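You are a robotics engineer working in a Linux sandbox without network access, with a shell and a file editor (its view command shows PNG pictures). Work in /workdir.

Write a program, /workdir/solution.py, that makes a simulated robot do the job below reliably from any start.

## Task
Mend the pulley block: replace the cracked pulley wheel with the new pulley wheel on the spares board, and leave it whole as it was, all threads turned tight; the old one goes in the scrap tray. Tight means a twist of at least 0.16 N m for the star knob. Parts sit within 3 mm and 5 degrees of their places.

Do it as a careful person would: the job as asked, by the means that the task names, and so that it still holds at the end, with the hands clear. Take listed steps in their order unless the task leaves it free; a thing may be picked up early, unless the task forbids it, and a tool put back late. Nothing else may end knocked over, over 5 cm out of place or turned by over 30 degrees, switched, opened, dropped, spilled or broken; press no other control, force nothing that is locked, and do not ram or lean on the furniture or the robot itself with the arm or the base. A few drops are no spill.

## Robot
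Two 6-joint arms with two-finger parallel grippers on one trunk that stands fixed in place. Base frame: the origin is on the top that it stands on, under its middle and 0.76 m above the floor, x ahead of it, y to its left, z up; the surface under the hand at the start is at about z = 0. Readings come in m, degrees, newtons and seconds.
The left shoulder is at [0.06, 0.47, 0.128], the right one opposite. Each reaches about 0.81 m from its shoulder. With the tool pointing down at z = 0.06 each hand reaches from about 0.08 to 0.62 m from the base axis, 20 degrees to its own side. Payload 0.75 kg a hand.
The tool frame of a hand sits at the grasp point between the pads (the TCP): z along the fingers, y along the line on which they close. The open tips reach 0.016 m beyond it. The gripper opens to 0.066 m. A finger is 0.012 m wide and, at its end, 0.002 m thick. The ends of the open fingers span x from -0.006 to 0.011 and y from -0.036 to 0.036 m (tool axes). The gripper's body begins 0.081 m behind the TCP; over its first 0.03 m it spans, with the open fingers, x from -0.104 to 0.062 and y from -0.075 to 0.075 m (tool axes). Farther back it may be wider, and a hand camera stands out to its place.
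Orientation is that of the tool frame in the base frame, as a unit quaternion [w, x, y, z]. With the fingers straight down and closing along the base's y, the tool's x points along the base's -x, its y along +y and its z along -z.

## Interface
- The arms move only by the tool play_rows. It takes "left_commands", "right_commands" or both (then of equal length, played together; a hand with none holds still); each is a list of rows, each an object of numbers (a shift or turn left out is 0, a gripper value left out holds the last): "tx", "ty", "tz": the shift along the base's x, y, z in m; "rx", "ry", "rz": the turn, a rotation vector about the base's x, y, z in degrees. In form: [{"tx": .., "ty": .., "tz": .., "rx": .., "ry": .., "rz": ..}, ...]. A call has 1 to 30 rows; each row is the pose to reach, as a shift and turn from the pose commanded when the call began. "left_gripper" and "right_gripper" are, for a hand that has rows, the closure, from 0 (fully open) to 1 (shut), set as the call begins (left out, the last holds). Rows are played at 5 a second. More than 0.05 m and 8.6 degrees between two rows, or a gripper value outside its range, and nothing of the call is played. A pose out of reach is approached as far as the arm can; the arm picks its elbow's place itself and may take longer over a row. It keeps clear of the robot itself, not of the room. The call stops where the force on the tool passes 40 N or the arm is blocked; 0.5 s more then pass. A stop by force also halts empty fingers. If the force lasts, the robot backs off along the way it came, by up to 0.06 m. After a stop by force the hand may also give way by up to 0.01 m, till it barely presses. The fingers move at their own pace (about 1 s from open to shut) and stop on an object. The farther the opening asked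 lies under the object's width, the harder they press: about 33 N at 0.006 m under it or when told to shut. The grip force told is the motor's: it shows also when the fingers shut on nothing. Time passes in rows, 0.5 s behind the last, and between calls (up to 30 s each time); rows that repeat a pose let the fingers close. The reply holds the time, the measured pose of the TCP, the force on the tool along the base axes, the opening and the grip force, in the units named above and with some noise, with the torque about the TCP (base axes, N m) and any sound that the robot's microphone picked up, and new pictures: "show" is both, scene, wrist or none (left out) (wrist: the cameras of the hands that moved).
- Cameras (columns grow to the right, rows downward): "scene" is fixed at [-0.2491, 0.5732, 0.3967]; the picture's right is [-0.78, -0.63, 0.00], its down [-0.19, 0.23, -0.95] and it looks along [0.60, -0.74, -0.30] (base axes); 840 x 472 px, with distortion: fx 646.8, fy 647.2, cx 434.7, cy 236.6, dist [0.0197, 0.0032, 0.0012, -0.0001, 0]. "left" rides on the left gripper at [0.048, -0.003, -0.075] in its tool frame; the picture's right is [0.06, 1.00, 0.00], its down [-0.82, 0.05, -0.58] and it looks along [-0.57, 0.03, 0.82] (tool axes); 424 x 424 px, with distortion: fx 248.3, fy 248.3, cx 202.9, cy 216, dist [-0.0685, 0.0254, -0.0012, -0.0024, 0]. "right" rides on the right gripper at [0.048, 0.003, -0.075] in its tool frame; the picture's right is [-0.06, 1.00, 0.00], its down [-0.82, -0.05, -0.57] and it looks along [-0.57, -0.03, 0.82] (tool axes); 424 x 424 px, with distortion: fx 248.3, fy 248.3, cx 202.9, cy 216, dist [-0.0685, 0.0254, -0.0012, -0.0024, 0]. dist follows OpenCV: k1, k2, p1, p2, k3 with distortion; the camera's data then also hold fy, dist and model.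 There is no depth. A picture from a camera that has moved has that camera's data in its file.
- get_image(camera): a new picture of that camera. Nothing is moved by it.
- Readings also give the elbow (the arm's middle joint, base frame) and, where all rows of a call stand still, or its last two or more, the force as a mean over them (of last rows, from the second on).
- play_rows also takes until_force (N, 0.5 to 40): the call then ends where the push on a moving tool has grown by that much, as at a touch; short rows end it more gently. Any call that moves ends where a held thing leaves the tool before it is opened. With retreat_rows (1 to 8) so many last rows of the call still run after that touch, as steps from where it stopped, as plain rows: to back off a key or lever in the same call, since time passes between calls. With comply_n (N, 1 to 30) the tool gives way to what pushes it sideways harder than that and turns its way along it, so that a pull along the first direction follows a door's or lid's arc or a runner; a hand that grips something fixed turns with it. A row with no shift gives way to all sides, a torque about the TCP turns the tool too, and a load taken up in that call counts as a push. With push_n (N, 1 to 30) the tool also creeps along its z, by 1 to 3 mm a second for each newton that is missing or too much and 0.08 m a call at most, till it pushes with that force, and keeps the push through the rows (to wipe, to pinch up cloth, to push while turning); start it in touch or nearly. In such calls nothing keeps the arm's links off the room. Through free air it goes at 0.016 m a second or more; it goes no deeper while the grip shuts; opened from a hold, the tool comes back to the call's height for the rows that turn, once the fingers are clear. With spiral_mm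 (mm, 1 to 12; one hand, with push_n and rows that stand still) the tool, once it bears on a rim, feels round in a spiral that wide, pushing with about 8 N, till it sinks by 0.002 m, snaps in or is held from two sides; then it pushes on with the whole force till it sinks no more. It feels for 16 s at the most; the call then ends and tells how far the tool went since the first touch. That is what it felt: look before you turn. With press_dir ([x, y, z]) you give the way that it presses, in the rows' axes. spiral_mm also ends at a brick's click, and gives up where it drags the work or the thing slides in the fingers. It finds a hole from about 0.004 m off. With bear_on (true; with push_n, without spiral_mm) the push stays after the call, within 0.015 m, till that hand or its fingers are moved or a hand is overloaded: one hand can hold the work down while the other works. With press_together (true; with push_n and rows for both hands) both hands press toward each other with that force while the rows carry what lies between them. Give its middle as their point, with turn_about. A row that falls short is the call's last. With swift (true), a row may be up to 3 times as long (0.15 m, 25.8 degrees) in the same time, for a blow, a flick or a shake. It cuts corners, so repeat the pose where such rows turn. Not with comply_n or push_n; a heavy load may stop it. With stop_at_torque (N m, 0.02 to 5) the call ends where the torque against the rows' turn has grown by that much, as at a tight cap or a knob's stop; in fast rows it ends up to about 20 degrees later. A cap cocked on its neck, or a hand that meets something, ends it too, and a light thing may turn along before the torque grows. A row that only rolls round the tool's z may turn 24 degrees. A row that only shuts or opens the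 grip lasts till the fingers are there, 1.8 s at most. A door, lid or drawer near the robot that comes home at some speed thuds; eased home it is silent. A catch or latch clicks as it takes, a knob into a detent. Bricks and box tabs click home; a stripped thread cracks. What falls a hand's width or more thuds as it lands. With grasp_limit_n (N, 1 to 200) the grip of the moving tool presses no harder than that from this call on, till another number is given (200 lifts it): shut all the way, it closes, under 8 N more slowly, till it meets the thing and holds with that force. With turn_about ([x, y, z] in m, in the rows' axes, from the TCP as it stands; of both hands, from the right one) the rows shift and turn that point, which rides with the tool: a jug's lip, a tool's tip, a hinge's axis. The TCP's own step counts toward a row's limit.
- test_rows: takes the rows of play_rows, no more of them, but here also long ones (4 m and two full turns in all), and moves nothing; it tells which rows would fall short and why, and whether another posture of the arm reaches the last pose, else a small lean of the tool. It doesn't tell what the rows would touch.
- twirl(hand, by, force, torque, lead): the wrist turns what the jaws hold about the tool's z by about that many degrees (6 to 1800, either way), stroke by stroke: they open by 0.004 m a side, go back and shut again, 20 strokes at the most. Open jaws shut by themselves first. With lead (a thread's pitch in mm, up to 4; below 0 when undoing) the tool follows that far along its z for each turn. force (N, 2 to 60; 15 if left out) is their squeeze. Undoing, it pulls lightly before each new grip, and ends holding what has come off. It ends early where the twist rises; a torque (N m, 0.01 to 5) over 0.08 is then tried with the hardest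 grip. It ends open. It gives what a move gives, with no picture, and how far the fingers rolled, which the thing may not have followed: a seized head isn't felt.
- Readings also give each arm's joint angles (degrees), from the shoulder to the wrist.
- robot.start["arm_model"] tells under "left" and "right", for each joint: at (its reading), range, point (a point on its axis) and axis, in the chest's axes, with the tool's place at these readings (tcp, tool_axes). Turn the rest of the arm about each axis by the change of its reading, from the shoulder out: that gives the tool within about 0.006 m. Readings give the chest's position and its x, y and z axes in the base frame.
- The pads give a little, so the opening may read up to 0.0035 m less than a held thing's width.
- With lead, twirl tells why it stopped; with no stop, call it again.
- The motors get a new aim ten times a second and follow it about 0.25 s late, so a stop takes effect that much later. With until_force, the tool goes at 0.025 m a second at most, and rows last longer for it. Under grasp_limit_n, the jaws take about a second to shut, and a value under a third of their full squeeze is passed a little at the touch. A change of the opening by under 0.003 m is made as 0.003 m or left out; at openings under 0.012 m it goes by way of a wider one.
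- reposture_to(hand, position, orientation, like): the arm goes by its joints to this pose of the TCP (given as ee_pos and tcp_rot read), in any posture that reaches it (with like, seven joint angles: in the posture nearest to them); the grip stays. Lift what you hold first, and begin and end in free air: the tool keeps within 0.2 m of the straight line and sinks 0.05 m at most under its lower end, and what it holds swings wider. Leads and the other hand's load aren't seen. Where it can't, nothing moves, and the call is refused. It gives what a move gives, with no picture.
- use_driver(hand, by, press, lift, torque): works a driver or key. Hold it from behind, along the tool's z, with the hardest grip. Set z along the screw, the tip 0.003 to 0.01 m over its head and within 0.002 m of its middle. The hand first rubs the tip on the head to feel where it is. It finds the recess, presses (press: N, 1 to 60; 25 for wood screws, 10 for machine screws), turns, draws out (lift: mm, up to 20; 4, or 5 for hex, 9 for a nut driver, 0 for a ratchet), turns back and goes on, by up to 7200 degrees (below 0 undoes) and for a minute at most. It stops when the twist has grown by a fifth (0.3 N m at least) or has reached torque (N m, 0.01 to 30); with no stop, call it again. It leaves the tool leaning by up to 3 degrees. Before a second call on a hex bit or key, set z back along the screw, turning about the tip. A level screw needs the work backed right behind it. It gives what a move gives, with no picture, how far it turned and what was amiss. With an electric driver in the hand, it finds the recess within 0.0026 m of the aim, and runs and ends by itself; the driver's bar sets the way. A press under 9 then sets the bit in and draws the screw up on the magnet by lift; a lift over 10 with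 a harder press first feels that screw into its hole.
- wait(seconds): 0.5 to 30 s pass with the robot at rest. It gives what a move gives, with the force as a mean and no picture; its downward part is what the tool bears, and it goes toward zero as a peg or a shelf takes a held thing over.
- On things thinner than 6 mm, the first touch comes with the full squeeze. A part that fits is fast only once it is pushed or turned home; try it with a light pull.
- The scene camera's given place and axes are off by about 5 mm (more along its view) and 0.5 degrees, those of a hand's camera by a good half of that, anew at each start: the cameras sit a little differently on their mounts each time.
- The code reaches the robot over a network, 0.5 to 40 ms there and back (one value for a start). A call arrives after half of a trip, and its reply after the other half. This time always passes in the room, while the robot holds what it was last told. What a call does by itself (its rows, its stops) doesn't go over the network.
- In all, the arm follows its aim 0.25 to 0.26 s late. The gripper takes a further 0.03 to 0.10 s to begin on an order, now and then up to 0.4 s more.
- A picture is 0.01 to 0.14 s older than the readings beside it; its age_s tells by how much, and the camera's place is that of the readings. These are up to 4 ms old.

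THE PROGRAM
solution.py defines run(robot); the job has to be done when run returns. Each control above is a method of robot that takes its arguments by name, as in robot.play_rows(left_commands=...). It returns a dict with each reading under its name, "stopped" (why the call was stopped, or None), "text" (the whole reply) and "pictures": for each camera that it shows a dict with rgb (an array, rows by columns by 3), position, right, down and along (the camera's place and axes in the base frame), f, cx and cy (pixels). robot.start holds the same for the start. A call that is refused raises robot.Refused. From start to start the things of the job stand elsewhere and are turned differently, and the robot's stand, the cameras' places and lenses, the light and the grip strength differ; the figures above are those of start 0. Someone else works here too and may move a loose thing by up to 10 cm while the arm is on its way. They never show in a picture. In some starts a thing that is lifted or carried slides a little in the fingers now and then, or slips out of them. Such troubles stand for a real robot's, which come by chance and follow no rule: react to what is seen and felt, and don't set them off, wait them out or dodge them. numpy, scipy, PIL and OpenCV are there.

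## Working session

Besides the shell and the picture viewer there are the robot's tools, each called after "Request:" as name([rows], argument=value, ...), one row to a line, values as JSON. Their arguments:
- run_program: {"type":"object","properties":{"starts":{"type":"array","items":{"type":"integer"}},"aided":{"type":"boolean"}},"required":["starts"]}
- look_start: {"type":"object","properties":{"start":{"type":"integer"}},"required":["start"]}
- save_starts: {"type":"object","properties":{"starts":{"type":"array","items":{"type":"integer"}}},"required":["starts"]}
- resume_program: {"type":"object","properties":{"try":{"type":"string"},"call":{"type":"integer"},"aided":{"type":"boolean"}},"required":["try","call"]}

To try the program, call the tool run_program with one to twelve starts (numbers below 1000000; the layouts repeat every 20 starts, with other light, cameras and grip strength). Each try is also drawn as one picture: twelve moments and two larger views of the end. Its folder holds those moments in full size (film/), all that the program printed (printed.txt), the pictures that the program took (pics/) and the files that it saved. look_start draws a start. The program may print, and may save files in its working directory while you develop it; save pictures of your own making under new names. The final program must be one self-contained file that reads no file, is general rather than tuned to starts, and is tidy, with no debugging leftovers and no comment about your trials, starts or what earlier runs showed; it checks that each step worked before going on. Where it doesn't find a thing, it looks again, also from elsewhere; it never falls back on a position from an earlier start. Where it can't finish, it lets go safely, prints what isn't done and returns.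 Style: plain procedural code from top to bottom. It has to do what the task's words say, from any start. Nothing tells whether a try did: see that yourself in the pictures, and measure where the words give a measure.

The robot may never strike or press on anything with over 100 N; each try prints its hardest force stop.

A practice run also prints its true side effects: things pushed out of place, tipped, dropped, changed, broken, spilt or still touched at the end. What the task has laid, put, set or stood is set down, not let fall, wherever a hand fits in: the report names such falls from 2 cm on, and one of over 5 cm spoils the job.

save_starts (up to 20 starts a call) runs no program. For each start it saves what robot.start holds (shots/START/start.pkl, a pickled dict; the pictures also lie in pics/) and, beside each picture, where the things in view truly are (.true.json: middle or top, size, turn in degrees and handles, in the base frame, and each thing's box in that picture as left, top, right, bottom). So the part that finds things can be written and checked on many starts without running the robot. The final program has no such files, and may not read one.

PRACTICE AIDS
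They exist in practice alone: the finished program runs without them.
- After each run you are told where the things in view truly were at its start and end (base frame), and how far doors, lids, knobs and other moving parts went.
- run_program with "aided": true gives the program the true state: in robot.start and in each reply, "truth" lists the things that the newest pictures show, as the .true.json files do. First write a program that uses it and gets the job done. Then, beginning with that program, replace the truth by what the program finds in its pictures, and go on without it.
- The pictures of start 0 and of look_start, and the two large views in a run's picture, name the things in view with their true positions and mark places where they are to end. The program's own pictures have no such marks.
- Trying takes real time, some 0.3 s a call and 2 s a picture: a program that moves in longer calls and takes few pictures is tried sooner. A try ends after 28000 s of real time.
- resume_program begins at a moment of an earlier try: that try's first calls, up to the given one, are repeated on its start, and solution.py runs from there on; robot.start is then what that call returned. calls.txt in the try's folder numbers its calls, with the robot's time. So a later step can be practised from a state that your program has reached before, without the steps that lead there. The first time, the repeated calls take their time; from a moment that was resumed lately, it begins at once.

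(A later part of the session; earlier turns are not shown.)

```bash
cd /workdir && cat src/e_parts.py src/f_bench.py
```

```text
# ---------------------------------------------------------------- the parts and how they are found

def knob_outline():
    out = ring(1.0, 0.0, count=60)
    angle = 6 * np.arctan2(out[:, 1], out[:, 0])[:, None]
    radius = 0.0182 - 0.00173 * np.cos(angle)
    along = np.cross(UP, out) * radius + out * 0.0104 * np.sin(angle)
    along /= np.linalg.norm(along, axis=1)[:, None]
    return np.r_[edges(out * radius + 0.0235 * UP, along, np.cross(along, UP), 0.0135), edge_ring(0.00405, 0.0255, 16)]


def kind_of(name, outline, face, tint, width, height, half=0.0, period=0, pad=0.003, step=0.0015):
    """face: points on the top. tint: their least and most green and blue to red, with the bench's as 1.
    half: how much farther it reaches along x than across. period: the turn after which it looks the same
    (0 if round). pad: where it lies along the tool's x when held. step: the grid on which it is sought."""
    body = box(half + width / 2, width / 2, 0, height) if half else cylinder(width / 2 + MM, 0, height)
    return types.SimpleNamespace(name=name, outline=outline, face=face, tint=np.array(tint), width=width,
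                                 height=height, half=half, period=period, pad=pad, step=step, body=body)


GREY, GOLD, RED, TAN = (0.9, 1.7, 1.18, 2.8), (0.6, 1.15, 0, 0.66), (0, 0.62, 0, 1), (0.8, 1.25, 0.5, 1.2)
INWARD = np.array([1, 1, 1, 1, 1, 1, -1, -1, -1, 1])  # makes an outline that of a bore
WHEEL_OUTLINE = np.r_[edge_ring(0.029, 0.0201, 40, foot=0.002), edge_ring(0.011, 0.021, 20), edge_ring(0.0083, 0.021, 16)]
KNOB = kind_of("star knob", knob_outline(), ring(0.011, 0.025, count=8), RED, 0.0392, 0.0255, period=60, pad=0)
WASHER = kind_of("washer", np.r_[edge_ring(0.0119, 0.0083, 28, foot=0.0006), edge_ring(0.012, 0.0083, 16),
                                 edge_ring(0.0055, 0.0083, 16)], ring(0.0087, 0.008, count=8), GREY, 0.0238, 0.008)
SPACER = kind_of("spacer", np.r_[edge_ring(0.0099, 0.0086, 36, foot=0.0003),
                                 edge_ring(0.0058, 0.0087, 16, foot=0.0002) * INWARD],
                 ring(0.0078, 0.009, count=8), GOLD, 0.0199, 0.009)
PLATE = kind_of("cover plate", np.r_[edge_box(0.0803, 0.0172, 0.008, 0.005, 0.002), edge_ring(0.0057, 0.008, 16, STUD_X),
                                     edge_ring(0.0057, 0.008, 16, -STUD_X)],
                ring(1.0, 1.0, count=8) * [0.04, 0.011, 0.008], GREY, 0.0348, 0.008, 0.063, 180, step=0.002)
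OLD_WHEEL = kind_of("cracked wheel", np.r_[WHEEL_OUTLINE, edge_ring(0.029, 0.0201, 20)], ring(0.024, 0.02, count=8), TAN,
                    0.0572, 0.02)
NEW_WHEEL = kind_of("new wheel", np.r_[WHEEL_OUTLINE, edge_ring(0.0131, 0.021, 20), edge_ring(0.0054, 0.021, 12)],
                    ring(0.024, 0.02, count=8), GREY, 0.0572, 0.02)
TRAY = kind_of("scrap tray", edge_box(0.065, 0.065, 0.032, 0.007, 0.012, foot=0.01), ring(0.055, 0.004, count=12), GOLD,
               0.13, 0.032, period=90, step=0.004)
BASE = kind_of("pulley block", BASE_OUTLINE, box(0.093, 0.015, BASE_TOP, BASE_TOP), GREY, 0.09, BASE_TOP, 0.07, 180,
               step=0.003)
TRAY_FLOOR = 0.004


def new_thing(kind, seat=None, at=None):
    """seat: its place on the block. at: its place off the block."""
    thing = types.SimpleNamespace(kind=kind, seat=seat, at=at, fitted=at is None, hold=None, fell=False)
    S.things.append(thing)
    return thing


def place_of(thing):
    return S.block @ thing.seat if thing.fitted else thing.at


def tint_of(rgb):
    return (rgb[..., 1:] + 3) / (rgb[..., :1] + 3)


def has_tint(kind, rgb):
    tint = tint_of(rgb) / tint_of(S.bench)
    return ((tint >= kind.tint[::2]) & (tint <= kind.tint[1::2])).all(-1)


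def studs_above(z):
    return [apply(S.block, cylinder(0.0052, z, STUD_TOP, x)) for x in (STUD_X, -STUD_X)]


def view_for(thing, pic, at):
    """The picture prepared for a search, with the fingers, what they hold and a stud through the thing masked.
    Of the tray, whose rim has many edges, only the yellow shape is kept."""
    top = at[2, 3] + thing.kind.height
    bodies = [] if thing is S.held else held_body(pic)
    if BASE_TOP < at[2, 3] and top < STUD_TOP:
        bodies += studs_above(top)
    image = colours(pic)
    if thing.kind is TRAY:
        image = np.clip(tint_of(smooth(pic)) / tint_of(S.bench), 0.4, 0.9)[..., 1:].astype(np.float32) * 200
    return pic, image, hidden(pic, bodies)


def likeness(kind, view, places, rot, step):
    """How well the picture's edges agree with the kind's outline at each place, from 0 to 1."""
    pic, image, mask = view
    camera, outline = camera_of(pic), kind.outline[::1 + len(kind.outline) // 70]
    points = facing(outline, (camera[:3, 3] - places) @ rot)
    inner, outer = [project(pic, apply(inv(camera), places[:, None] + (points + side * outline[:, 6:9]) @ rot.T))
                    for side in (-0.6 * step, 0.6 * step)]
    clear = (sample(mask, inner, fill=1) == 0) & (sample(mask, outer, fill=1) == 0)
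    change = np.linalg.norm(sample(image, outer) - sample(image, inner), axis=-1)
    return (change / (change + 25) * clear).sum(1) / np.maximum(clear.sum(1), 0.6 * len(outline))


def scan(kind, view, around, reach, turns, step):
    """The poses on a level grid round a given one where the picture looks most like the kind."""
    pic, _, mask = view
    rgb, from_base = smooth(pic), inv(camera_of(pic))
    line = np.arange(-int(reach / step), int(reach / step) + 1) * step
    middle, top = kind.height / 2 * UP, kind.height * UP
    middles = apply(around, middle) + np.stack(np.meshgrid(line, line, [0]), -1).reshape(-1, 3)
    found = []
    for rot in turns:
        grid = middles - rot @ middle
        pixels = project(pic, apply(from_base, grid[:, None] + kind.face @ rot.T))
        clear = sample(mask, pixels, fill=1) == 0
        places = grid[(has_tint(kind, sample(rgb, pixels)) & clear).sum(1) >= np.maximum(2, 0.6 * clear.sum(1))]
        if len(places):
            score = likeness(kind, view, places, rot, step)
            found += [(score[i], pose(rot, places[i])) for i in np.argsort(-score)[:60]]
    peaks = []
    for _, at in sorted(found, key=lambda item: -item[0]):
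        if len(peaks) < 4 and all(norm(apply(at, top) - apply(other, top)) > 1.5 * step for other in peaks):
            peaks.append(at)
    return peaks


def turns_of(kind, around, swing, tilts=(0,)):
    """The orientations in which to try a kind: turned either way by up to swing, and tilted."""
    stride = np.degrees(1.6 * kind.step / (kind.half + kind.width / 2))
    count = int(np.ceil(min(swing, kind.period / 2) / stride))
    leans = [np.radians(angle) * axis for angle in tilts for axis in ring(1.0, 0.0, count=12 if angle else 1)]
    return [around[:3, :3] @ turn(lean) @ yaw(k * stride) for lean in leans for k in range(-count, count + 1)]


def refine(kind, view, guess, rise, lean, reaches):
    """Fits a kind near a guess, whose height (mm) and tilt (degrees) may be that far off."""
    return fit_outline(view, kind.outline, guess, [3, 3, rise, lean, lean, 6 if kind.period else 0.01], reaches)


def is_another(thing, at, eye):
    """Whether what shows at a pose lies in line with a like part, or a loose one, whose place is known."""
    ray = apply(at, thing.kind.height * UP) - eye
    others = [other for other in S.things if other is not thing and other is not S.held and other.kind is not TRAY]
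    tops = [apply(place_of(other), other.kind.height * UP) for other in others
            if other.kind is thing.kind or not other.fitted]
    return thing.kind is not TRAY and any(norm(np.cross(top - eye, ray)) < 0.005 * norm(ray) for top in tops)


def find(thing, pic, around, reach, swing=12, step=None, least=0.66, rises=(0,)):
    """The pose of a thing within reach of a given one, or None if the picture doesn't show it."""
    kind, eye = thing.kind, camera_of(pic)[:3, 3]
    view = view_for(thing, pic, around)
    turns = turns_of(kind, around, swing)
    guesses = [at for rise in rises for at in scan(kind, view, shifted(around, rise * UP), reach, turns, step or kind.step)]
    fits = [refine(kind, view, at, 0.5, 0.3, (4, 3, 2, 2)) for at in guesses]
    fits = [fit for fit in fits if thing is S.held or not is_another(thing, fit.at, eye)]
    best = max(fits, key=lambda fit: fit.good, default=None)
    if best and best.share < 0.8 and kind is not TRAY:
        ray, level = eye - best.at[:3, 3], best
        for lift in np.array([0, 0.1, 0.2, -0.15]) * kind.width:
            raised = shifted(level.at, ray * lift / ray[2])
            for at in scan(kind, view, raised, 0.08 * kind.width, turns_of(kind, raised, 0, (0, 7, 14, 21)), 0.8 * kind.step):
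                fit = refine(kind, view, at, 4, 6, (3, 2, 2))
                if fit.good > max(best.good, 1.2 * level.good + 3) and fit.share > 0.75 and fit.at[2, 3] > -0.002:
                    best = fit
    least = min(least, 0.55) if kind is TRAY else least
    return best.at if best and best.share > least and best.good > 0.3 * len(kind.outline) else None


def look_closely(thing, around):
    head = bearing(around) if thing.kind is PLATE else bearing(S.block)
    head = bearing(S.block) + wrapped(head - bearing(S.block), 180)
    pic = look_at(around[:3, 3], head, 0.2 if thing.kind.half or thing.kind is TRAY else 0.15)
    return find(thing, pic, around, 0.02, 30 if thing.kind is KNOB else 12)


def search(thing, near, rises=(0, 0.01)):
    """Seeks a thing from high up, first round a given point and then all over the bench.
    rises: the heights at which it may lie near that point."""
    spots = [np.array([x, y, 0]) for x in (0.14, 0.3) for y in (-0.6, -0.45, -0.3, -0.15, 0, 0.12) if x > 0.2 or -0.4 < y < -0.1]
    first = np.r_[min(near[0], 0.33), near[1], 0]
    views = [(first, head, rises) for head in (90, 20, 150)]
    views += [(spot, 90, (0, 0.01)) for spot in sorted(spots, key=lambda p: norm(p - first))]
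    for point, head, heights in views:
        pic = look_at(point, head, 0.25)
        S.pics.append(pic)
        rough = find(thing, pic, pose(None, point), 0.2, 180, 1.6 * thing.kind.step, 0.4, heights)
        at = look_closely(thing, rough) if rough is not None and rough[0, 3] < 0.47 else None
        if at is not None:
            return at
    raise Trouble("the %s was not found" % thing.kind.name)


def locate(thing):
    """Finds a loose thing where it was last seen, or wherever it has got to."""
    at = look_closely(thing, thing.at)
    thing.at = search(thing, thing.at[:3, 3]) if at is None else at


def agree_on(kind, views, near):
    """The pose of a round part near a point on which most of the views agree, or None."""
    middle, found = kind.height / 2 * UP, []
    for view, rise, tilts in itertools.product(views, (0.005, 0.04), ((0,), (20, 40), (60, 75, 90))):
        for at in scan(kind, view, pose(None, near + rise * UP), 0.09, turns_of(kind, pose(), 0, tilts), 0.0022):
            at = refine(kind, view, at, 1, 8 if tilts[0] else 0.3, (4, 3, 2)).at
            ray = camera_of(view[0])[:3, 3] - apply(at, middle)
            places = at[:3, 3] + np.outer(np.arange(middle[2], 0.09, MM) - apply(at, middle)[2], ray / ray[2])
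            score = sum(likeness(kind, other, places, at[:3, :3], 0.002) for other in views)
            found.append((score.max(), pose(at[:3, :3], places[score.argmax()])))
    best, most = None, 0.55
    for _, at in sorted(found, key=lambda item: -item[0])[:12]:
        shares = sorted(refine(kind, view, at, 0.5, 2, (3, 2, 2)).good / len(kind.outline) for view in views)
        if np.mean(shares[1:]) > most:
            best, most = at, np.mean(shares[1:])
    return best


def inspect(part, near):
    """Looks for a round part from four sides, since one picture tells neither how high nor how steeply it lies."""
    near = near * [1, 1, 0]
    likes = [other for other in S.things if other.kind is part.kind and other is not part]
    bodies = studs_above(0.05) + [apply(place_of(other), part.kind.body) for other in likes]
    pics = [look_at(near, outward(near) + swing, 0.17, 18) for swing in (-110, -40, 40, 110)]
    return agree_on(part.kind, [(pic, colours(pic), hidden(pic, bodies)) for pic in pics], near)


def track_block(pic, spread):
    """Follows small moves of the block, which stands loose on the bench."""
    reaches = (10, 7, 5, 3, 2) if spread > 2 else (4, 3, 2)
    fit = fit_block(pic, S.block, [spread, spread, 0.5, 0.2, 0.2, spread / 2], reaches)
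    if fit.share > 0.75 and fit.good > (55 if spread > 2 else 20):
        set_block(fit.at)
        return True
    return False


def sight_block():
    """Measures the block's place anew, and seeks it if it has been moved."""
    for along, swing, height in ((-0.05, 0, 0.16), (-0.04, 0, 0.22), (0, 40, 0.24), (0.02, -50, 0.2)) * 2:
        pic = look_at(apply(S.block, [along, 0, 0]), bearing(S.block) + swing, height)
        if track_block(pic, 8):
            return pic
        view = pic, colours(pic), hidden(pic, held_body(pic))
        for guess in scan(BASE, view, S.block, 0.12, turns_of(BASE, S.block, 30), BASE.step):
            fit = fit_block_freely(pic, guess)
            if fit and fit.share > 0.75:
                set_block(fit.at)
                break
    raise Trouble("the pulley block was lost from sight")


def cracked_side(pics):
    """The stud whose wheel is the pale, worn one: its rim shows on both sides of the cover plate."""
    shades = []
    for x in (-STUD_X, STUD_X):
        rim = apply(S.block, [[x + a, y, 0.041] for a in (-0.008, 0, 0.008) for y in (-0.024, 0.024)])
        seen = []
        for pic in pics:
            pixels = project(pic, apply(inv(camera_of(pic)), rim[:, None]))
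            seen += list(has_tint(OLD_WHEEL, sample(smooth(pic), pixels))[sample(hidden(pic), pixels, fill=1) == 0])
        shades.append(np.mean(seen))
    if abs(shades[0] - shades[1]) < 0.15:
        raise Trouble("the cracked wheel could not be told from the sound one")
    return -STUD_X if shades[0] > shades[1] else STUD_X


# ---------------------------------------------------------------- room on the bench

CELL = 0.005
CELLS = np.stack(np.meshgrid(np.arange(-0.1, 0.6, CELL), np.arange(-0.7, 0.2, CELL), [0], indexing="ij"), -1)[:, :, 0]


def bench_seen(pic):
    """The colour of each cell of the bench in a picture, and which cells it shows."""
    points = apply(inv(camera_of(pic)), CELLS)
    pixels = project(pic, points)
    shown = (sample(hidden(pic), pixels, fill=1) == 0) & (points[..., 2] > 0.6 * np.linalg.norm(points, axis=-1))
    return sample(smooth(pic), pixels), shown


def learn_bench_colour(pics):
    band = np.abs(from_axis(CELLS, S.block, BASE.half) - 0.09) < 0.02
    S.bench = np.median(np.concatenate([rgb[shown & band] for rgb, shown in map(bench_seen, pics)]), axis=0)


def map_bench(pics):
    """How far each cell lies from anything that is not bare bench, the block aside."""
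    votes = np.zeros(CELLS.shape[:2], int)
    for rgb, shown in map(bench_seen, pics):
        alike = (np.abs(np.log(tint_of(rgb) / tint_of(S.bench))) < [0.07, 0.1]).all(-1)
        votes += shown * np.where(alike & (rgb[..., 0] > 0.3 * S.bench[0]), 3, -2)
    bare = (votes > 0) | (from_axis(CELLS, S.block, BASE.half) < 0.085)
    bare = cv2.medianBlur(bare.astype(np.uint8), 5)
    bare[[0, -1]] = 0
    bare[:, [0, -1]] = 0
    S.room = cv2.distanceTransform(bare, cv2.DIST_L2, 5) * CELL


def from_thing(points, kind, at):
    """Level distance of points from a thing's edge; for the tray, from its wall."""
    if kind is TRAY:
        return np.abs(np.abs(apply(inv(at), points)[..., :2]).max(-1) - 0.063) - 0.003
    return from_axis(points, at, kind.half) - kind.width / 2


def clearance(points, but):
    """Level distance of points from the base and from all things but one, as far as these reach higher."""
    base = np.maximum(np.abs(apply(inv(S.block), points)[..., :2]) - BASE_HALF, 0)
    gaps = [(np.linalg.norm(base, axis=-1), BASE_TOP)]
    for thing in S.things:
        for at in (thing.at, place_of(thing) if thing.fitted else None):
            if thing is not but and at is not None:
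                gaps.append((from_thing(points, thing.kind, at), at[2, 3] + thing.kind.height))
    return np.min([np.where(points[..., 2] < top, apart, 1.0) for apart, top in gaps], axis=0)


def free_spot(part):
    """A place near the block where a part can lie and be taken again, well away from other things."""
    kind, axis = part.kind, S.block[:3, 0]
    reach = np.linalg.norm(CELLS[..., :2] - S.points[0, :2], axis=-1)
    apart, room = np.inf, np.inf
    for along in np.linspace(-kind.half, kind.half, 5 if kind.half else 1):
        points = CELLS + along * axis
        apart = np.minimum(apart, clearance(points, part))
        room = np.minimum(room, sample(S.room, (points - CELLS[0, 0])[..., 1::-1] / CELL, fill=0))
    allowed = (room > kind.width / 2 + 0.012) & (from_axis(CELLS, S.block, 0.08) > 0.095)
    allowed &= (reach > 0.21) & (reach < 0.52) & (np.linalg.norm(CELLS, axis=-1) > 0.15)
    allowed &= apart > kind.width / 2 + 0.014
    cost = from_axis(CELLS, S.block, 0.03) + 2 * np.maximum(0.08 - room, 0) + np.maximum(CELLS[..., 0] - 0.28, 0)
    cost += 12 * np.maximum(kind.width / 2 + 0.025 - apart, 0) + 2 * np.maximum(-0.35 - CELLS[..., 1], 0)
    cost += np.maximum(0.25 - reach, 0)
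    if not allowed.any():
        raise Trouble("there is no room on the bench for the %s" % kind.name)
    return upright(CELLS[allowed][cost[allowed].argmin()], bearing(S.block))
```

```bash
cd /workdir && cat src/g_handle.py
```

```text
# ---------------------------------------------------------------- taking and putting

MISSES = np.array([[0, 0], [0, 0], [0, 0], [1, 0], [-1, 0], [0, 1], [0, -1]]) * 1.2 * MM  # aims at a stud, try by try


def grasp_pose(part, at, head, lean=0.0):
    """The hand's pose with the part between the pads and the fingertips just over what it lies on."""
    rot = pointing_down(head, lean)
    middle = apply(at, part.kind.height / 2 * UP)
    tips = max(at[2, 3], 0) + (0.002 if part.kind.height > 0.01 else 0.001) + 0.005 * abs(rot[2, 0])
    depth = (middle[2] - tips) / -rot[2, 2]
    return pose(rot, middle - rot @ [part.kind.pad, 0, TIP - depth])


def finger_room(part, at, head):
    """How far the open fingers stay from other things round a part that lies at that pose."""
    fingers = [[0, side * (part.kind.width / 2 + out), up] for side in (1, -1)
               for out, up in ((0.006, 0.003), (0.014, 0.026))]
    return clearance(apply(upright(at[:3, 3], head), fingers), part).min()


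def square_to(kind, at, head):
    """The heading nearest to the given one at which the pads meet a part's sides."""
    return head + wrapped(bearing(at) - head, kind.period) if kind.period else head


def choose_grasp(part, head, lean):
    """The heading and lean nearest to the wanted ones that the arm reaches, with room for the fingers."""
    at, stride = place_of(part), part.kind.period or 30
    heads = [square_to(part.kind, at, head) + k * stride for k in (0, 1, -1, 2, -2, 3, -3) if abs(k * stride) <= 180]
    for lean in (lean, 0, 10, 20, 30):
        poses = [(head, grasp_pose(part, at, head, lean)) for head in heads]
        fit = [head for head, grasp in poses if reachable(grasp) and reachable(at_height(grasp, CARRY))]
        if fit:
            return max(fit, key=lambda head: part.fitted or min(0.015, finger_room(part, at, head))), lean
    raise Trouble("the %s lies out of reach" % part.kind.name)


def on_block(at):
    return (np.abs(apply(inv(S.block), at[:3, 3])[:2]) < BASE_HALF).all()


def grips(part):
    return -0.0055 < opening() - part.kind.width < 0.003


def hold(part, at):
    """Notes that the part, which was at that pose, is now in the hand."""
    facing_hand = heading(hand()[:3, 1] @ at[:3, :3]) - 90
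    at = at @ pose(yaw(facing_hand - (wrapped(facing_hand, part.kind.period) if part.kind.period else 0)))
    part.hold = inv(hand()) @ at
    part.hold[1, 3] = -(part.hold[:3, :3] @ (part.kind.height / 2 * UP))[1]
    S.held, part.fitted, part.at = part, False, at


def check_hold(part):
    """Measures how the part sits in the fingers. Returns the picture."""
    pic = look()
    at = find(part, pic, hand() @ part.hold, 0.008, 6, least=0.6)
    if at is not None:
        part.hold = inv(hand()) @ at
    return pic


def wiggle_to(z):
    """Presses or pulls toward a height, circling a little wherever the part catches on the stud."""
    way = np.sign(z - hand()[2, 3])
    for radius in (0, 0.0012, 0.0022):
        if radius:
            middle = at_height(aimed(), hand()[2, 3])
            offsets = list(ring(radius, 0, count=6)) * 2 + [np.zeros(3)]
            move(*[shifted(middle, side + way * 0.0005 * (k - 3) * UP) for k, side in enumerate(offsets)], free=False)
        short = creep(z)
        if way > 0 and short > 0.004 and not held_back():
            creep(z + short)
        if short < 0.003 if way < 0 else not held_back() and hand()[2, 3] > z - 0.008:
            return True
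    return False


def try_to_take(part, head, lean):
    kind = part.kind
    at = place_of(part)
    target = grasp_pose(part, at, head, lean)
    over = shifted(target, (kind.height + 0.003) * UP)
    grip(kind.width + (0.007 if part.fitted and kind is WASHER else 0.015))
    travel(at_height(over, max(over[2, 3] + 0.004, STUD_TOP + TIP + 0.004 if on_block(at) else 0)))
    measure_drag()
    pic = look()
    if part.fitted:
        if not track_block(pic, 1):
            return False
        at = place_of(part)
    else:
        at = find(part, pic, at, 0.01)
        if at is None:
            return False
        part.at = at
    target = grasp_pose(part, at, square_to(kind, at, head), lean)
    if not part.fitted and on_block(at):
        move(at_height(target, aimed()[2, 3]))
        if not feel_down(target[2, 3] + kind.height):
            return False
    settle(shifted(target, (kind.height + 0.003) * UP))
    if creep(target[2, 3], 0.002) < kind.height / 2:
        grip(0)
        if grips(part):
            clear = STUD_TOP + 0.012 - at[2, 3] if on_block(at) else 0.016
            hold(part, at)
            if wiggle_to(hand()[2, 3] + clear):
                return True
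            raise Trouble("the %s is stuck" % kind.name)
        grip(kind.width + 0.014)
    creep(over[2, 3], 0.004)
    return False


def stroke(start, way, head, press=0.0):
    """Brings the shut fingertips down to a point, or that far beyond it, and draws them along a way."""
    ways = [pointing_down(head)] + [pointing_down(outward(start), lean) for lean in (0, 10, 20, 30)]
    target = first_reachable(pose(rot, start - rot @ [0.004, 0, TIP]) for rot in ways)
    grip(0)
    travel(at_height(target, STUD_TOP + TIP + 0.01))
    if feel_down(target[2, 3]):
        creep(target[2, 3] - press)
        move(shifted(target, way - press * UP), step=0.002, free=False)
    creep(aimed()[2, 3] + 0.025, 0.004)


def sweep_base(side):
    """Pushes off whatever leans on one long side of the base, starting between the wheels."""
    stroke(apply(S.block, [0, 0, BASE_TOP + 0.002]), side * 0.06 * S.block[:3, 1], bearing(S.block))


def leans_on_base(part):
    """Whether the plate has one long edge on the base and the other lower down."""
    x, y, z = apply(inv(S.block), part.at[:3, 3])
    return part.kind is PLATE and abs(part.at[2, 1]) > 0.2 and abs(x) < 0.08 and abs(y) < 0.07 and z < 0.03


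def drag_clear(part):
    """Draws a part that lies too close to something into the open, with the fingertips on its top."""
    at = part.at
    way = max(ring(0.035, 0, count=12), key=lambda way: finger_room(part, shifted(at, way), bearing(at)))
    top = apply(at, [0 if part.kind.half else 0.01, 0, part.kind.height])
    stroke(top, way - at[2, 3] * UP, bearing(S.block) + wrapped(bearing(at) - bearing(S.block), 180), 0.004)
    part.at = upright(at[:3, 3] * [1, 1, 0] + way / 2, bearing(at))


def take(part, head=None, lean=0.0):
    """Takes a part off its stud or from where it lies."""
    for attempt in range(7):
        if part.fitted:
            sight_block()
        else:
            locate(part)
        wanted = (bearing(S.block) if head is None else head) + (0, 0, 35, -35, 0, 70, -70)[attempt]
        way = choose_grasp(part, wanted, lean)
        if not part.fitted and leans_on_base(part) and attempt % 3 < 2:
            sweep_base(np.sign(apply(inv(S.block), part.at[:3, 3])[1]))
        elif not on_block(place_of(part)) and finger_room(part, part.at, way[0]) < 0.004 and attempt % 3 < 2:
            drag_clear(part)
        elif try_to_take(part, *way):
            return doubt_lag(0.3)
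    raise Trouble("the %s could not be gripped" % part.kind.name)


def let_go(part):
    part.at, part.fell, S.held = hand() @ part.hold, False, None
    grip(opening() + 0.009)
    creep(hand()[2, 3] + part.kind.height + 0.004, 0.004)
    doubt_lag(0.3)


def release():
    """Opens the fingers and lifts the hand clear of the block."""
    grip(max(opening() + 0.012, KNOB.width + 0.016))
    travel(at_height(aimed(), max(aimed()[2, 3], CARRY + 0.01)))


def lower(part, target, floor):
    """Lowers a held part onto a surface at that height and lets go, unless it meets something higher."""
    tips = [[x, side * (opening() / 2 + 0.002), TIP] for x in (-0.001, 0.009) for side in (1, -1)]
    lowest = np.r_[apply(target @ part.hold, part.kind.body), apply(target, tips)][:, 2].min()
    z = target[2, 3] + floor - lowest
    travel(at_height(target, z + 0.014))
    if creep(z, 0.002) > 0.006:
        creep(z + 0.03, 0.004)
        return False
    let_go(part)
    return True


def laying_pose(part, spot):
    """The hand's pose that puts the held part on a spot, as flat as a lean of 25 degrees allows."""
    fingers = inv(part.hold)[:3, 2]
    lean = np.degrees(np.arctan2(fingers[0], -fingers[2]))
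    rest = turn([0, np.radians(lean - np.clip(lean, -25, 25)), 0])
    targets = [spot @ pose(yaw(head) @ rest) @ inv(part.hold) for head in (0, 180)]
    return max(targets, key=reachable)


def park(part):
    """Sets the held part down on the bench."""
    for _ in range(3):
        spot = free_spot(part)
        travel(at_height(laying_pose(part, spot), 0.06))
        check_hold(part)
        if lower(part, laying_pose(part, spot), 0):
            part.at = upright(part.at[:3, 3] * [1, 1, 0], bearing(part.at))
            return locate(part)
        S.room = np.minimum(S.room, from_axis(CELLS, spot, part.kind.half)).astype(np.float32)
    raise Trouble("the %s could not be set down" % part.kind.name)


def lay_flat(part):
    """Grips a round part that leans steeply or stands on edge, and tips it onto the bench."""
    kind, uphill = part.kind, heading(-part.at[:3, 2])
    middle = apply(part.at, kind.height / 2 * UP)
    ways = [pointing_down(uphill + back, lean * side) for lean in (20, 0) for back, side in ((0, 1), (180, -1))]
    target = first_reachable(pose(rot, middle - rot @ [0.004, 0, TIP - kind.height / 2]) for rot in ways)
    grip(kind.width + 0.015)
    travel(at_height(target, CARRY))
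    feel_down(target[2, 3])
    grip(0)
    if not grips(part):
        return release()
    hold(part, part.at)
    park(part)


def held_squarely(part):
    x, _, z = part.hold[:3, 3]
    on_pad = abs(x - part.kind.pad) < (0.0012 if part.kind is KNOB else 0.004)
    deep = -0.005 < z - TIP < min(0.007, part.kind.height - 0.0035)
    askew = 3 if part.kind is KNOB else 15 if part.kind is NEW_WHEEL else 7
    return tilt(part.hold) > 180 - askew and on_pad and deep


def take_squarely(part, head=None, lean=0.0):
    """Takes a part, and takes it anew from the flat bench if it sits askew in the fingers."""
    take(part, head, lean)
    for _ in range(3):
        check_hold(part)
        if held_squarely(part):
            return
        park(part)
        take(part)


def take_anew(part):
    park(part)
    sight_block()
    take_squarely(part)


def line_up(part, head, attempt):
    """Brings the held part over its stud, as the pictures show both. Returns the hand's pose just over the tip."""
    def over_stud(height):
        spot = apply(S.block, np.r_[part.seat[:2, 3] + MISSES[attempt], STUD_TOP + height])
        return upright(spot, bearing(S.block) + head) @ inv(part.hold)

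    if attempt == 2:
        take_anew(part)
    for round_ in range(3):
        travel(over_stud(0.012))
        pic = check_hold(part)
        if round_ < 2 and not held_squarely(part):
            take_anew(part)
        elif track_block(pic, 1) or round_:
            break
        else:
            sight_block()
    return over_stud(0.004)


def fit_on(part):
    """Slides the held part down its stud, or the plate down both, and lets go of it on its seat."""
    seat = part.seat[2, 3]
    stages = [foot for foot in (STUD_TOP - 0.006, STUD_SHOULDER - 0.006) if foot > seat]
    for attempt in range(len(MISSES)):
        target = line_up(part, 0, attempt)
        settle(target)
        lead = target[2, 3] - STUD_TOP - 0.004
        if all(wiggle_to(foot + lead) for foot in stages):
            wiggle_to(seat - 0.0012 + lead)
            check_hold(part)
            if (hand() @ part.hold)[2, 3] < seat + 0.003:
                let_go(part)
                part.fitted, part.at = True, None
                return
        wiggle_to(target[2, 3] + 0.006)
    raise Trouble("the %s did not go onto its stud" % part.kind.name)


def over_tray(tray, height, lean):
    """The hand's pose over the tray's nearer half."""
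    head = outward(tray.at[:3, 3])
    return pose(pointing_down(head, lean), tray.at[:3, 3] * [1, 1, 0] - 0.015 * yaw(head)[:, 0] + height * UP)


def lean_for(tray):
    return next((lean for lean in range(0, 45, 5) if reachable(over_tray(tray, CARRY, lean))), 45)


def in_tray(part, tray):
    return np.abs(apply(inv(tray.at), part.at[:3, 3])[:2]).max() < 0.045


def scrap(part, tray):
    """Lays the held wheel in the tray."""
    for attempt in range(4):
        travel(over_tray(tray, CARRY, lean_for(tray)))
        at = find(tray, check_hold(part), tray.at, 0.02)
        if at is not None:
            tray.at = at
        elif attempt % 2 == 0:
            locate(tray)
            continue
        target = over_tray(tray, 0.03, lean_for(tray))
        target = shifted(target, (target[:3, 3] - (target @ part.hold)[:3, 3]) * [1, 1, 0])
        if lower(part, target, TRAY_FLOOR):
            part.at = pose(None, part.at[:3, 3] * [1, 1, 0] + TRAY_FLOOR * UP)
            return
    raise Trouble("the cracked wheel could not be set down in the tray")
```

```bash
cd /workdir && cat src/h_knob.py src/z_run.py
```

```text
# ---------------------------------------------------------------- the knobs

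ROLL = 150  # each stroke rolls the wrist from this angle on one side to the same on the other
TIGHT = 0.25  # twist to which a knob is tightened, N m


def grip_knob(knob, roll):
    """Grips a knob that is on its thread by two lobes, with the wrist rolled to about that angle."""
    for attempt in range(4):
        at = place_of(knob)
        grip(KNOB.width + 0.016)
        if norm(gap(shifted(at, TIP * UP), aimed())[:3]) > 0.008:
            travel(grasp_pose(knob, shifted(at, 0.03 * UP), outward(at[:3, 3]) - roll))
            measure_drag()
        else:
            spin(S.goal[5] - roll, rate=23)
        seen = find(knob, look(), at, 0.007, 30)
        if seen is not None:
            S.block = shifted(S.block, (seen[:3, 3] - at[:3, 3]) * [1, 1, 0])
            higher = np.clip(seen[2, 3] - at[2, 3], -MM, MM)
            knob.seat = upright(knob.seat[:3, 3] + higher * UP, bearing(seen) - bearing(S.block))
            head = square_to(KNOB, seen, outward(seen[:3, 3]) - roll + 15 * np.sign(roll))
            settle(grasp_pose(knob, place_of(knob), head), 0.6 * MM)
            grip(0)
            if grips(knob):
                return
            grip(KNOB.width + 0.016)
        travel(at_height(aimed(), CARRY + 0.01))
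        sight_block()
    raise Trouble("the star knob could not be gripped")


def turn_knob(knob, degrees, rate, **options):
    """Turns the gripped knob anticlockwise and follows its thread. Returns how far it went."""
    before = S.q[5]
    spin(degrees, PITCH * degrees / 360, rate, free=False, **options)
    done = before - S.q[5]
    knob.seat = shifted(knob.seat, PITCH * done / 360 * UP) @ pose(yaw(done))
    return done


def comes_off():
    """Pulls lightly at the gripped knob, and eases off again if the thread holds it."""
    start, z = aimed()[2, 3], hand()[2, 3]
    for pull in (0.004, 0.006, 0.008, 0.01, 0.013):
        creep(z + pull, 0.002)
        if held_back():
            break
        if hand()[2, 3] > z + 0.0035:
            return True
    creep(start, 0.002)
    return False


def unscrew(knob):
    """Turns a knob off its stud and keeps it in the hand."""
    sight_block()
    for stroke in range(16):
        grip_knob(knob, ROLL)
        if stroke == 0:
            turn_knob(knob, 30, 5)
        turn_knob(knob, S.goal[5] + ROLL, 20)
        at = inv(hand()) @ place_of(knob)
        if knob.seat[2, 3] > STUD_TOP - 0.004 and comes_off():
            hold(knob, hand() @ at)
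            creep(hand()[2, 3] + 0.012, 0.003)
            return doubt_lag(0.3)
    raise Trouble("the star knob did not come off")


def start_thread(knob):
    """Sets the held knob on the stud's tip and turns it until the thread holds it."""
    for attempt in range(len(MISSES)):
        stud = apply(S.block, knob.seat[:3, 3])
        target = line_up(knob, outward(stud) + ROLL + 15 - bearing(S.block), attempt)
        measure_drag()
        settle(target, 0.4 * MM)
        lead = target[2, 3] - STUD_TOP - 0.004
        creep(lead + STUD_TOP - 0.003, 0.001)
        spin(S.goal[5] - ROLL - 15, -PITCH, 10, free=False, stop_at_torque=0.15)
        if S.stopped:
            spin(S.goal[5] + ROLL + 15, PITCH, 10, free=False)
        at = inv(S.block) @ hand() @ knob.hold
        if not comes_off():
            knob.seat = upright(np.r_[knob.seat[:2, 3], at[2, 3]], bearing(at))
            knob.fitted, knob.at, S.held = True, None, None
            return
        creep(target[2, 3] + 0.008, 0.003)
    raise Trouble("the star knob did not find its thread")


def twist_felt():
    return float(S.reply["right_moment"] @ -hand()[:3, 2])


def screw_home(knob):
    """Turns a knob that is on its thread down to the washer and tightens it."""
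    idle = []
    for _ in range(14):
        grip_knob(knob, -ROLL)
        near = knob.seat[2, 3] < KNOB_FOOT + 0.003
        turn_knob(knob, S.goal[5] - ROLL, 7 if near else 15, stop_at_torque=0.12)
        if not S.stopped:
            idle.append(twist_felt())
            continue
        enough, count = TIGHT + np.median(idle or [0.08]), 0
        while S.goal[5] < ROLL + 15:
            turn_knob(knob, 0 if count else -1.5, 3)
            count = count + 1 if twist_felt() > enough else 0
            if count == 3:
                return
    raise Trouble("the star knob did not get tight")


# ---------------------------------------------------------------- the job

HEIGHTS = np.arange(0, 0.08, 0.012)  # at which a dropped part may lie


def get_ready(robot):
    """Finds everything. Returns the parts above the cracked wheel from the top down, both wheels and the tray."""
    start_up(robot)
    clear_left_arm()
    find_block()
    measure_friction()
    pics = survey_block()
    learn_bench_colour(pics)
    side = cracked_side(pics)
    seats = [(KNOB, side, KNOB_FOOT), (KNOB, -side, KNOB_FOOT), (WASHER, side, 0.058), (WASHER, -side, 0.058),
             (PLATE, 0, 0.05), (SPACER, side, 0.041), (OLD_WHEEL, side, 0.021),
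             (SPACER, -side, 0.041), (NEW_WHEEL, -side, 0.021)]
    *stack, old = [new_thing(kind, pose(None, [x, 0, z])) for kind, x, z in seats][:7]
    tray = new_thing(TRAY, None, shifted(S.block, [0, 0.23, 0]))
    tray.at = search(tray, tray.at[:3, 3])
    pics.append(look_at(np.array([0.14, min(S.block[1, 3] - 0.08, -0.18), 0]), 90, 0.25))
    new = new_thing(NEW_WHEEL, old.seat, shifted(S.block, [0.03, -0.27, 0]))
    new.at = search(new, new.at[:3, 3])
    map_bench(pics + S.pics)
    plate = stack[4]
    plate.at = free_spot(plate)  # the longest part has the first choice of room
    return stack, old, new, tray


def take_off(part):
    if part.kind is KNOB and part.fitted:
        unscrew(part)
    else:
        take(part)
    park(part)


def throw_out(wheel, tray):
    """Lays the cracked wheel in the tray, unless it has been laid there and is seen to lie there still."""
    for _ in range(4):
        locate(tray)
        if not wheel.fitted:
            locate(wheel)
            if in_tray(wheel, tray) and not wheel.fell:
                return
        take(wheel, bearing(S.block) if wheel.fitted else outward(wheel.at[:3, 3]), lean_for(tray))
        scrap(wheel, tray)
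    raise Trouble("the cracked wheel did not get into the tray")


def put_on(part):
    sight_block()
    if part.kind is NEW_WHEEL:
        take_squarely(part, heading(S.block[:3, 3] - place_of(part)[:3, 3]), -10)
    else:
        take_squarely(part)
    fit_on(part)


def screw_on(knob):
    """Screws a knob tight, and begins anew if it has stopped above its washer."""
    for _ in range(3):
        if knob.fitted:
            unscrew(knob)
        else:
            sight_block()
            take_squarely(knob)
        start_thread(knob)
        screw_home(knob)
        release()
        if knob.seat[2, 3] < KNOB_FOOT + 0.003:
            return
    raise Trouble("the star knob does not go down to its washer")


def among_studs():
    """Whether the fingertips are down among the block's studs."""
    return on_block(hand()) and hand()[2, 3] < STUD_TOP + TIP


def put_down_blindly(part):
    """Lowers whatever the fingers hold over a free spot until it bears, and opens them."""
    part.at = free_spot(part)
    travel(pose(pointing_down(bearing(part.at)), part.at[:3, 3] + CARRY * UP))
    feel_down(TIP + 0.002)
    grip(JAW)


def seek_plate(plate):
    """If the dropped plate shows nowhere, it may stand on edge beside the wheels."""
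    try:
        return search(plate, plate.at[:3, 3], HEIGHTS)
    except Trouble:
        sweep_base(1)
        sweep_base(-1)
        return search(plate, plate.at[:3, 3], HEIGHTS)


def seek_round(part):
    """Finds a dropped wheel, washer or spacer, and lays it flat if need be."""
    for _ in range(4):
        at = inspect(part, part.at[:3, 3])
        if at is None:
            rough = search(part, part.at[:3, 3], HEIGHTS)
            at = inspect(part, rough[:3, 3])
            at = rough if at is None else at
        if tilt(at) < 25:
            return at
        part.at = at
        lay_flat(part)
    raise Trouble("the %s could not be laid flat" % part.kind.name)


def find_dropped(part):
    """Finds a part that has left the pads, wherever it has come to lie."""
    part.at, part.fell, S.held = hand() @ part.hold, True, None
    if not among_studs():
        grip(0)
        if opening() > 0.004:
            put_down_blindly(part)
    release()
    if part.kind is KNOB:
        part.at = search(part, part.at[:3, 3], HEIGHTS)
    else:
        part.at = seek_plate(part) if part.kind is PLATE else seek_round(part)
    seen = inv(S.block) @ part.at
    off = seen[:3, 3] - part.seat[:3, 3]
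    if part.kind is KNOB and norm(off[:2]) < 0.004 and seen[2, 3] > KNOB_FOOT - 0.004:
        part.fitted, part.at, part.seat = True, None, upright(part.seat[:3, 3] + off[2] * UP, bearing(seen))
    elif part.kind is not KNOB and norm(off[:2]) < 0.01 and abs(off[2]) < 0.006:
        part.fitted, part.at = True, None


def insist(step, part, *more):
    """Does a step, and does it anew if the part slips from the fingers on the way."""
    for _ in range(6):
        try:
            if S.held:
                find_dropped(part)
            return step(part, *more)
        except Slipped as slip:
            print("%s; looking for it." % str(slip).capitalize())
    raise Trouble("the %s keeps slipping" % part.kind.name)


def plan(stack, old, new, tray):
    """The steps in their order. The last one makes sure that the cracked wheel still lies in the tray."""
    down = [(take_off, part) for part in stack]
    up = [(screw_on if part.kind is KNOB else put_on, part) for part in [new] + stack[::-1]]
    return down + [(throw_out, old, tray)] + up + [(throw_out, old, tray)]


def leave():
    """Sets down what the hand still holds, unless that sits on a stud, and goes clear."""
    part, S.held = S.held, None
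    if part and not among_studs():
        put_down_blindly(part)
    release()
    travel(pose(pointing_down(40), [0.3, -0.25, 0.24]))


def run(robot):
    steps = []
    try:
        steps = plan(*get_ready(robot))
        while steps:
            insist(*steps[0])
            steps.pop(0)
        print("The pulley block is mended, and the cracked wheel lies in the scrap tray.")
    except (Trouble, robot.Refused) as trouble:
        undone = ["%s the %s" % (step.__name__.replace("_", " "), part.kind.name) for step, part, *_ in steps]
        print("Stopped: %s. Not done: %s." % (trouble, ", ".join(undone) or "the whole job"))
    try:
        leave()
    except (Trouble, robot.Refused) as trouble:
        print("The hand could not go clear: %s." % trouble)
```

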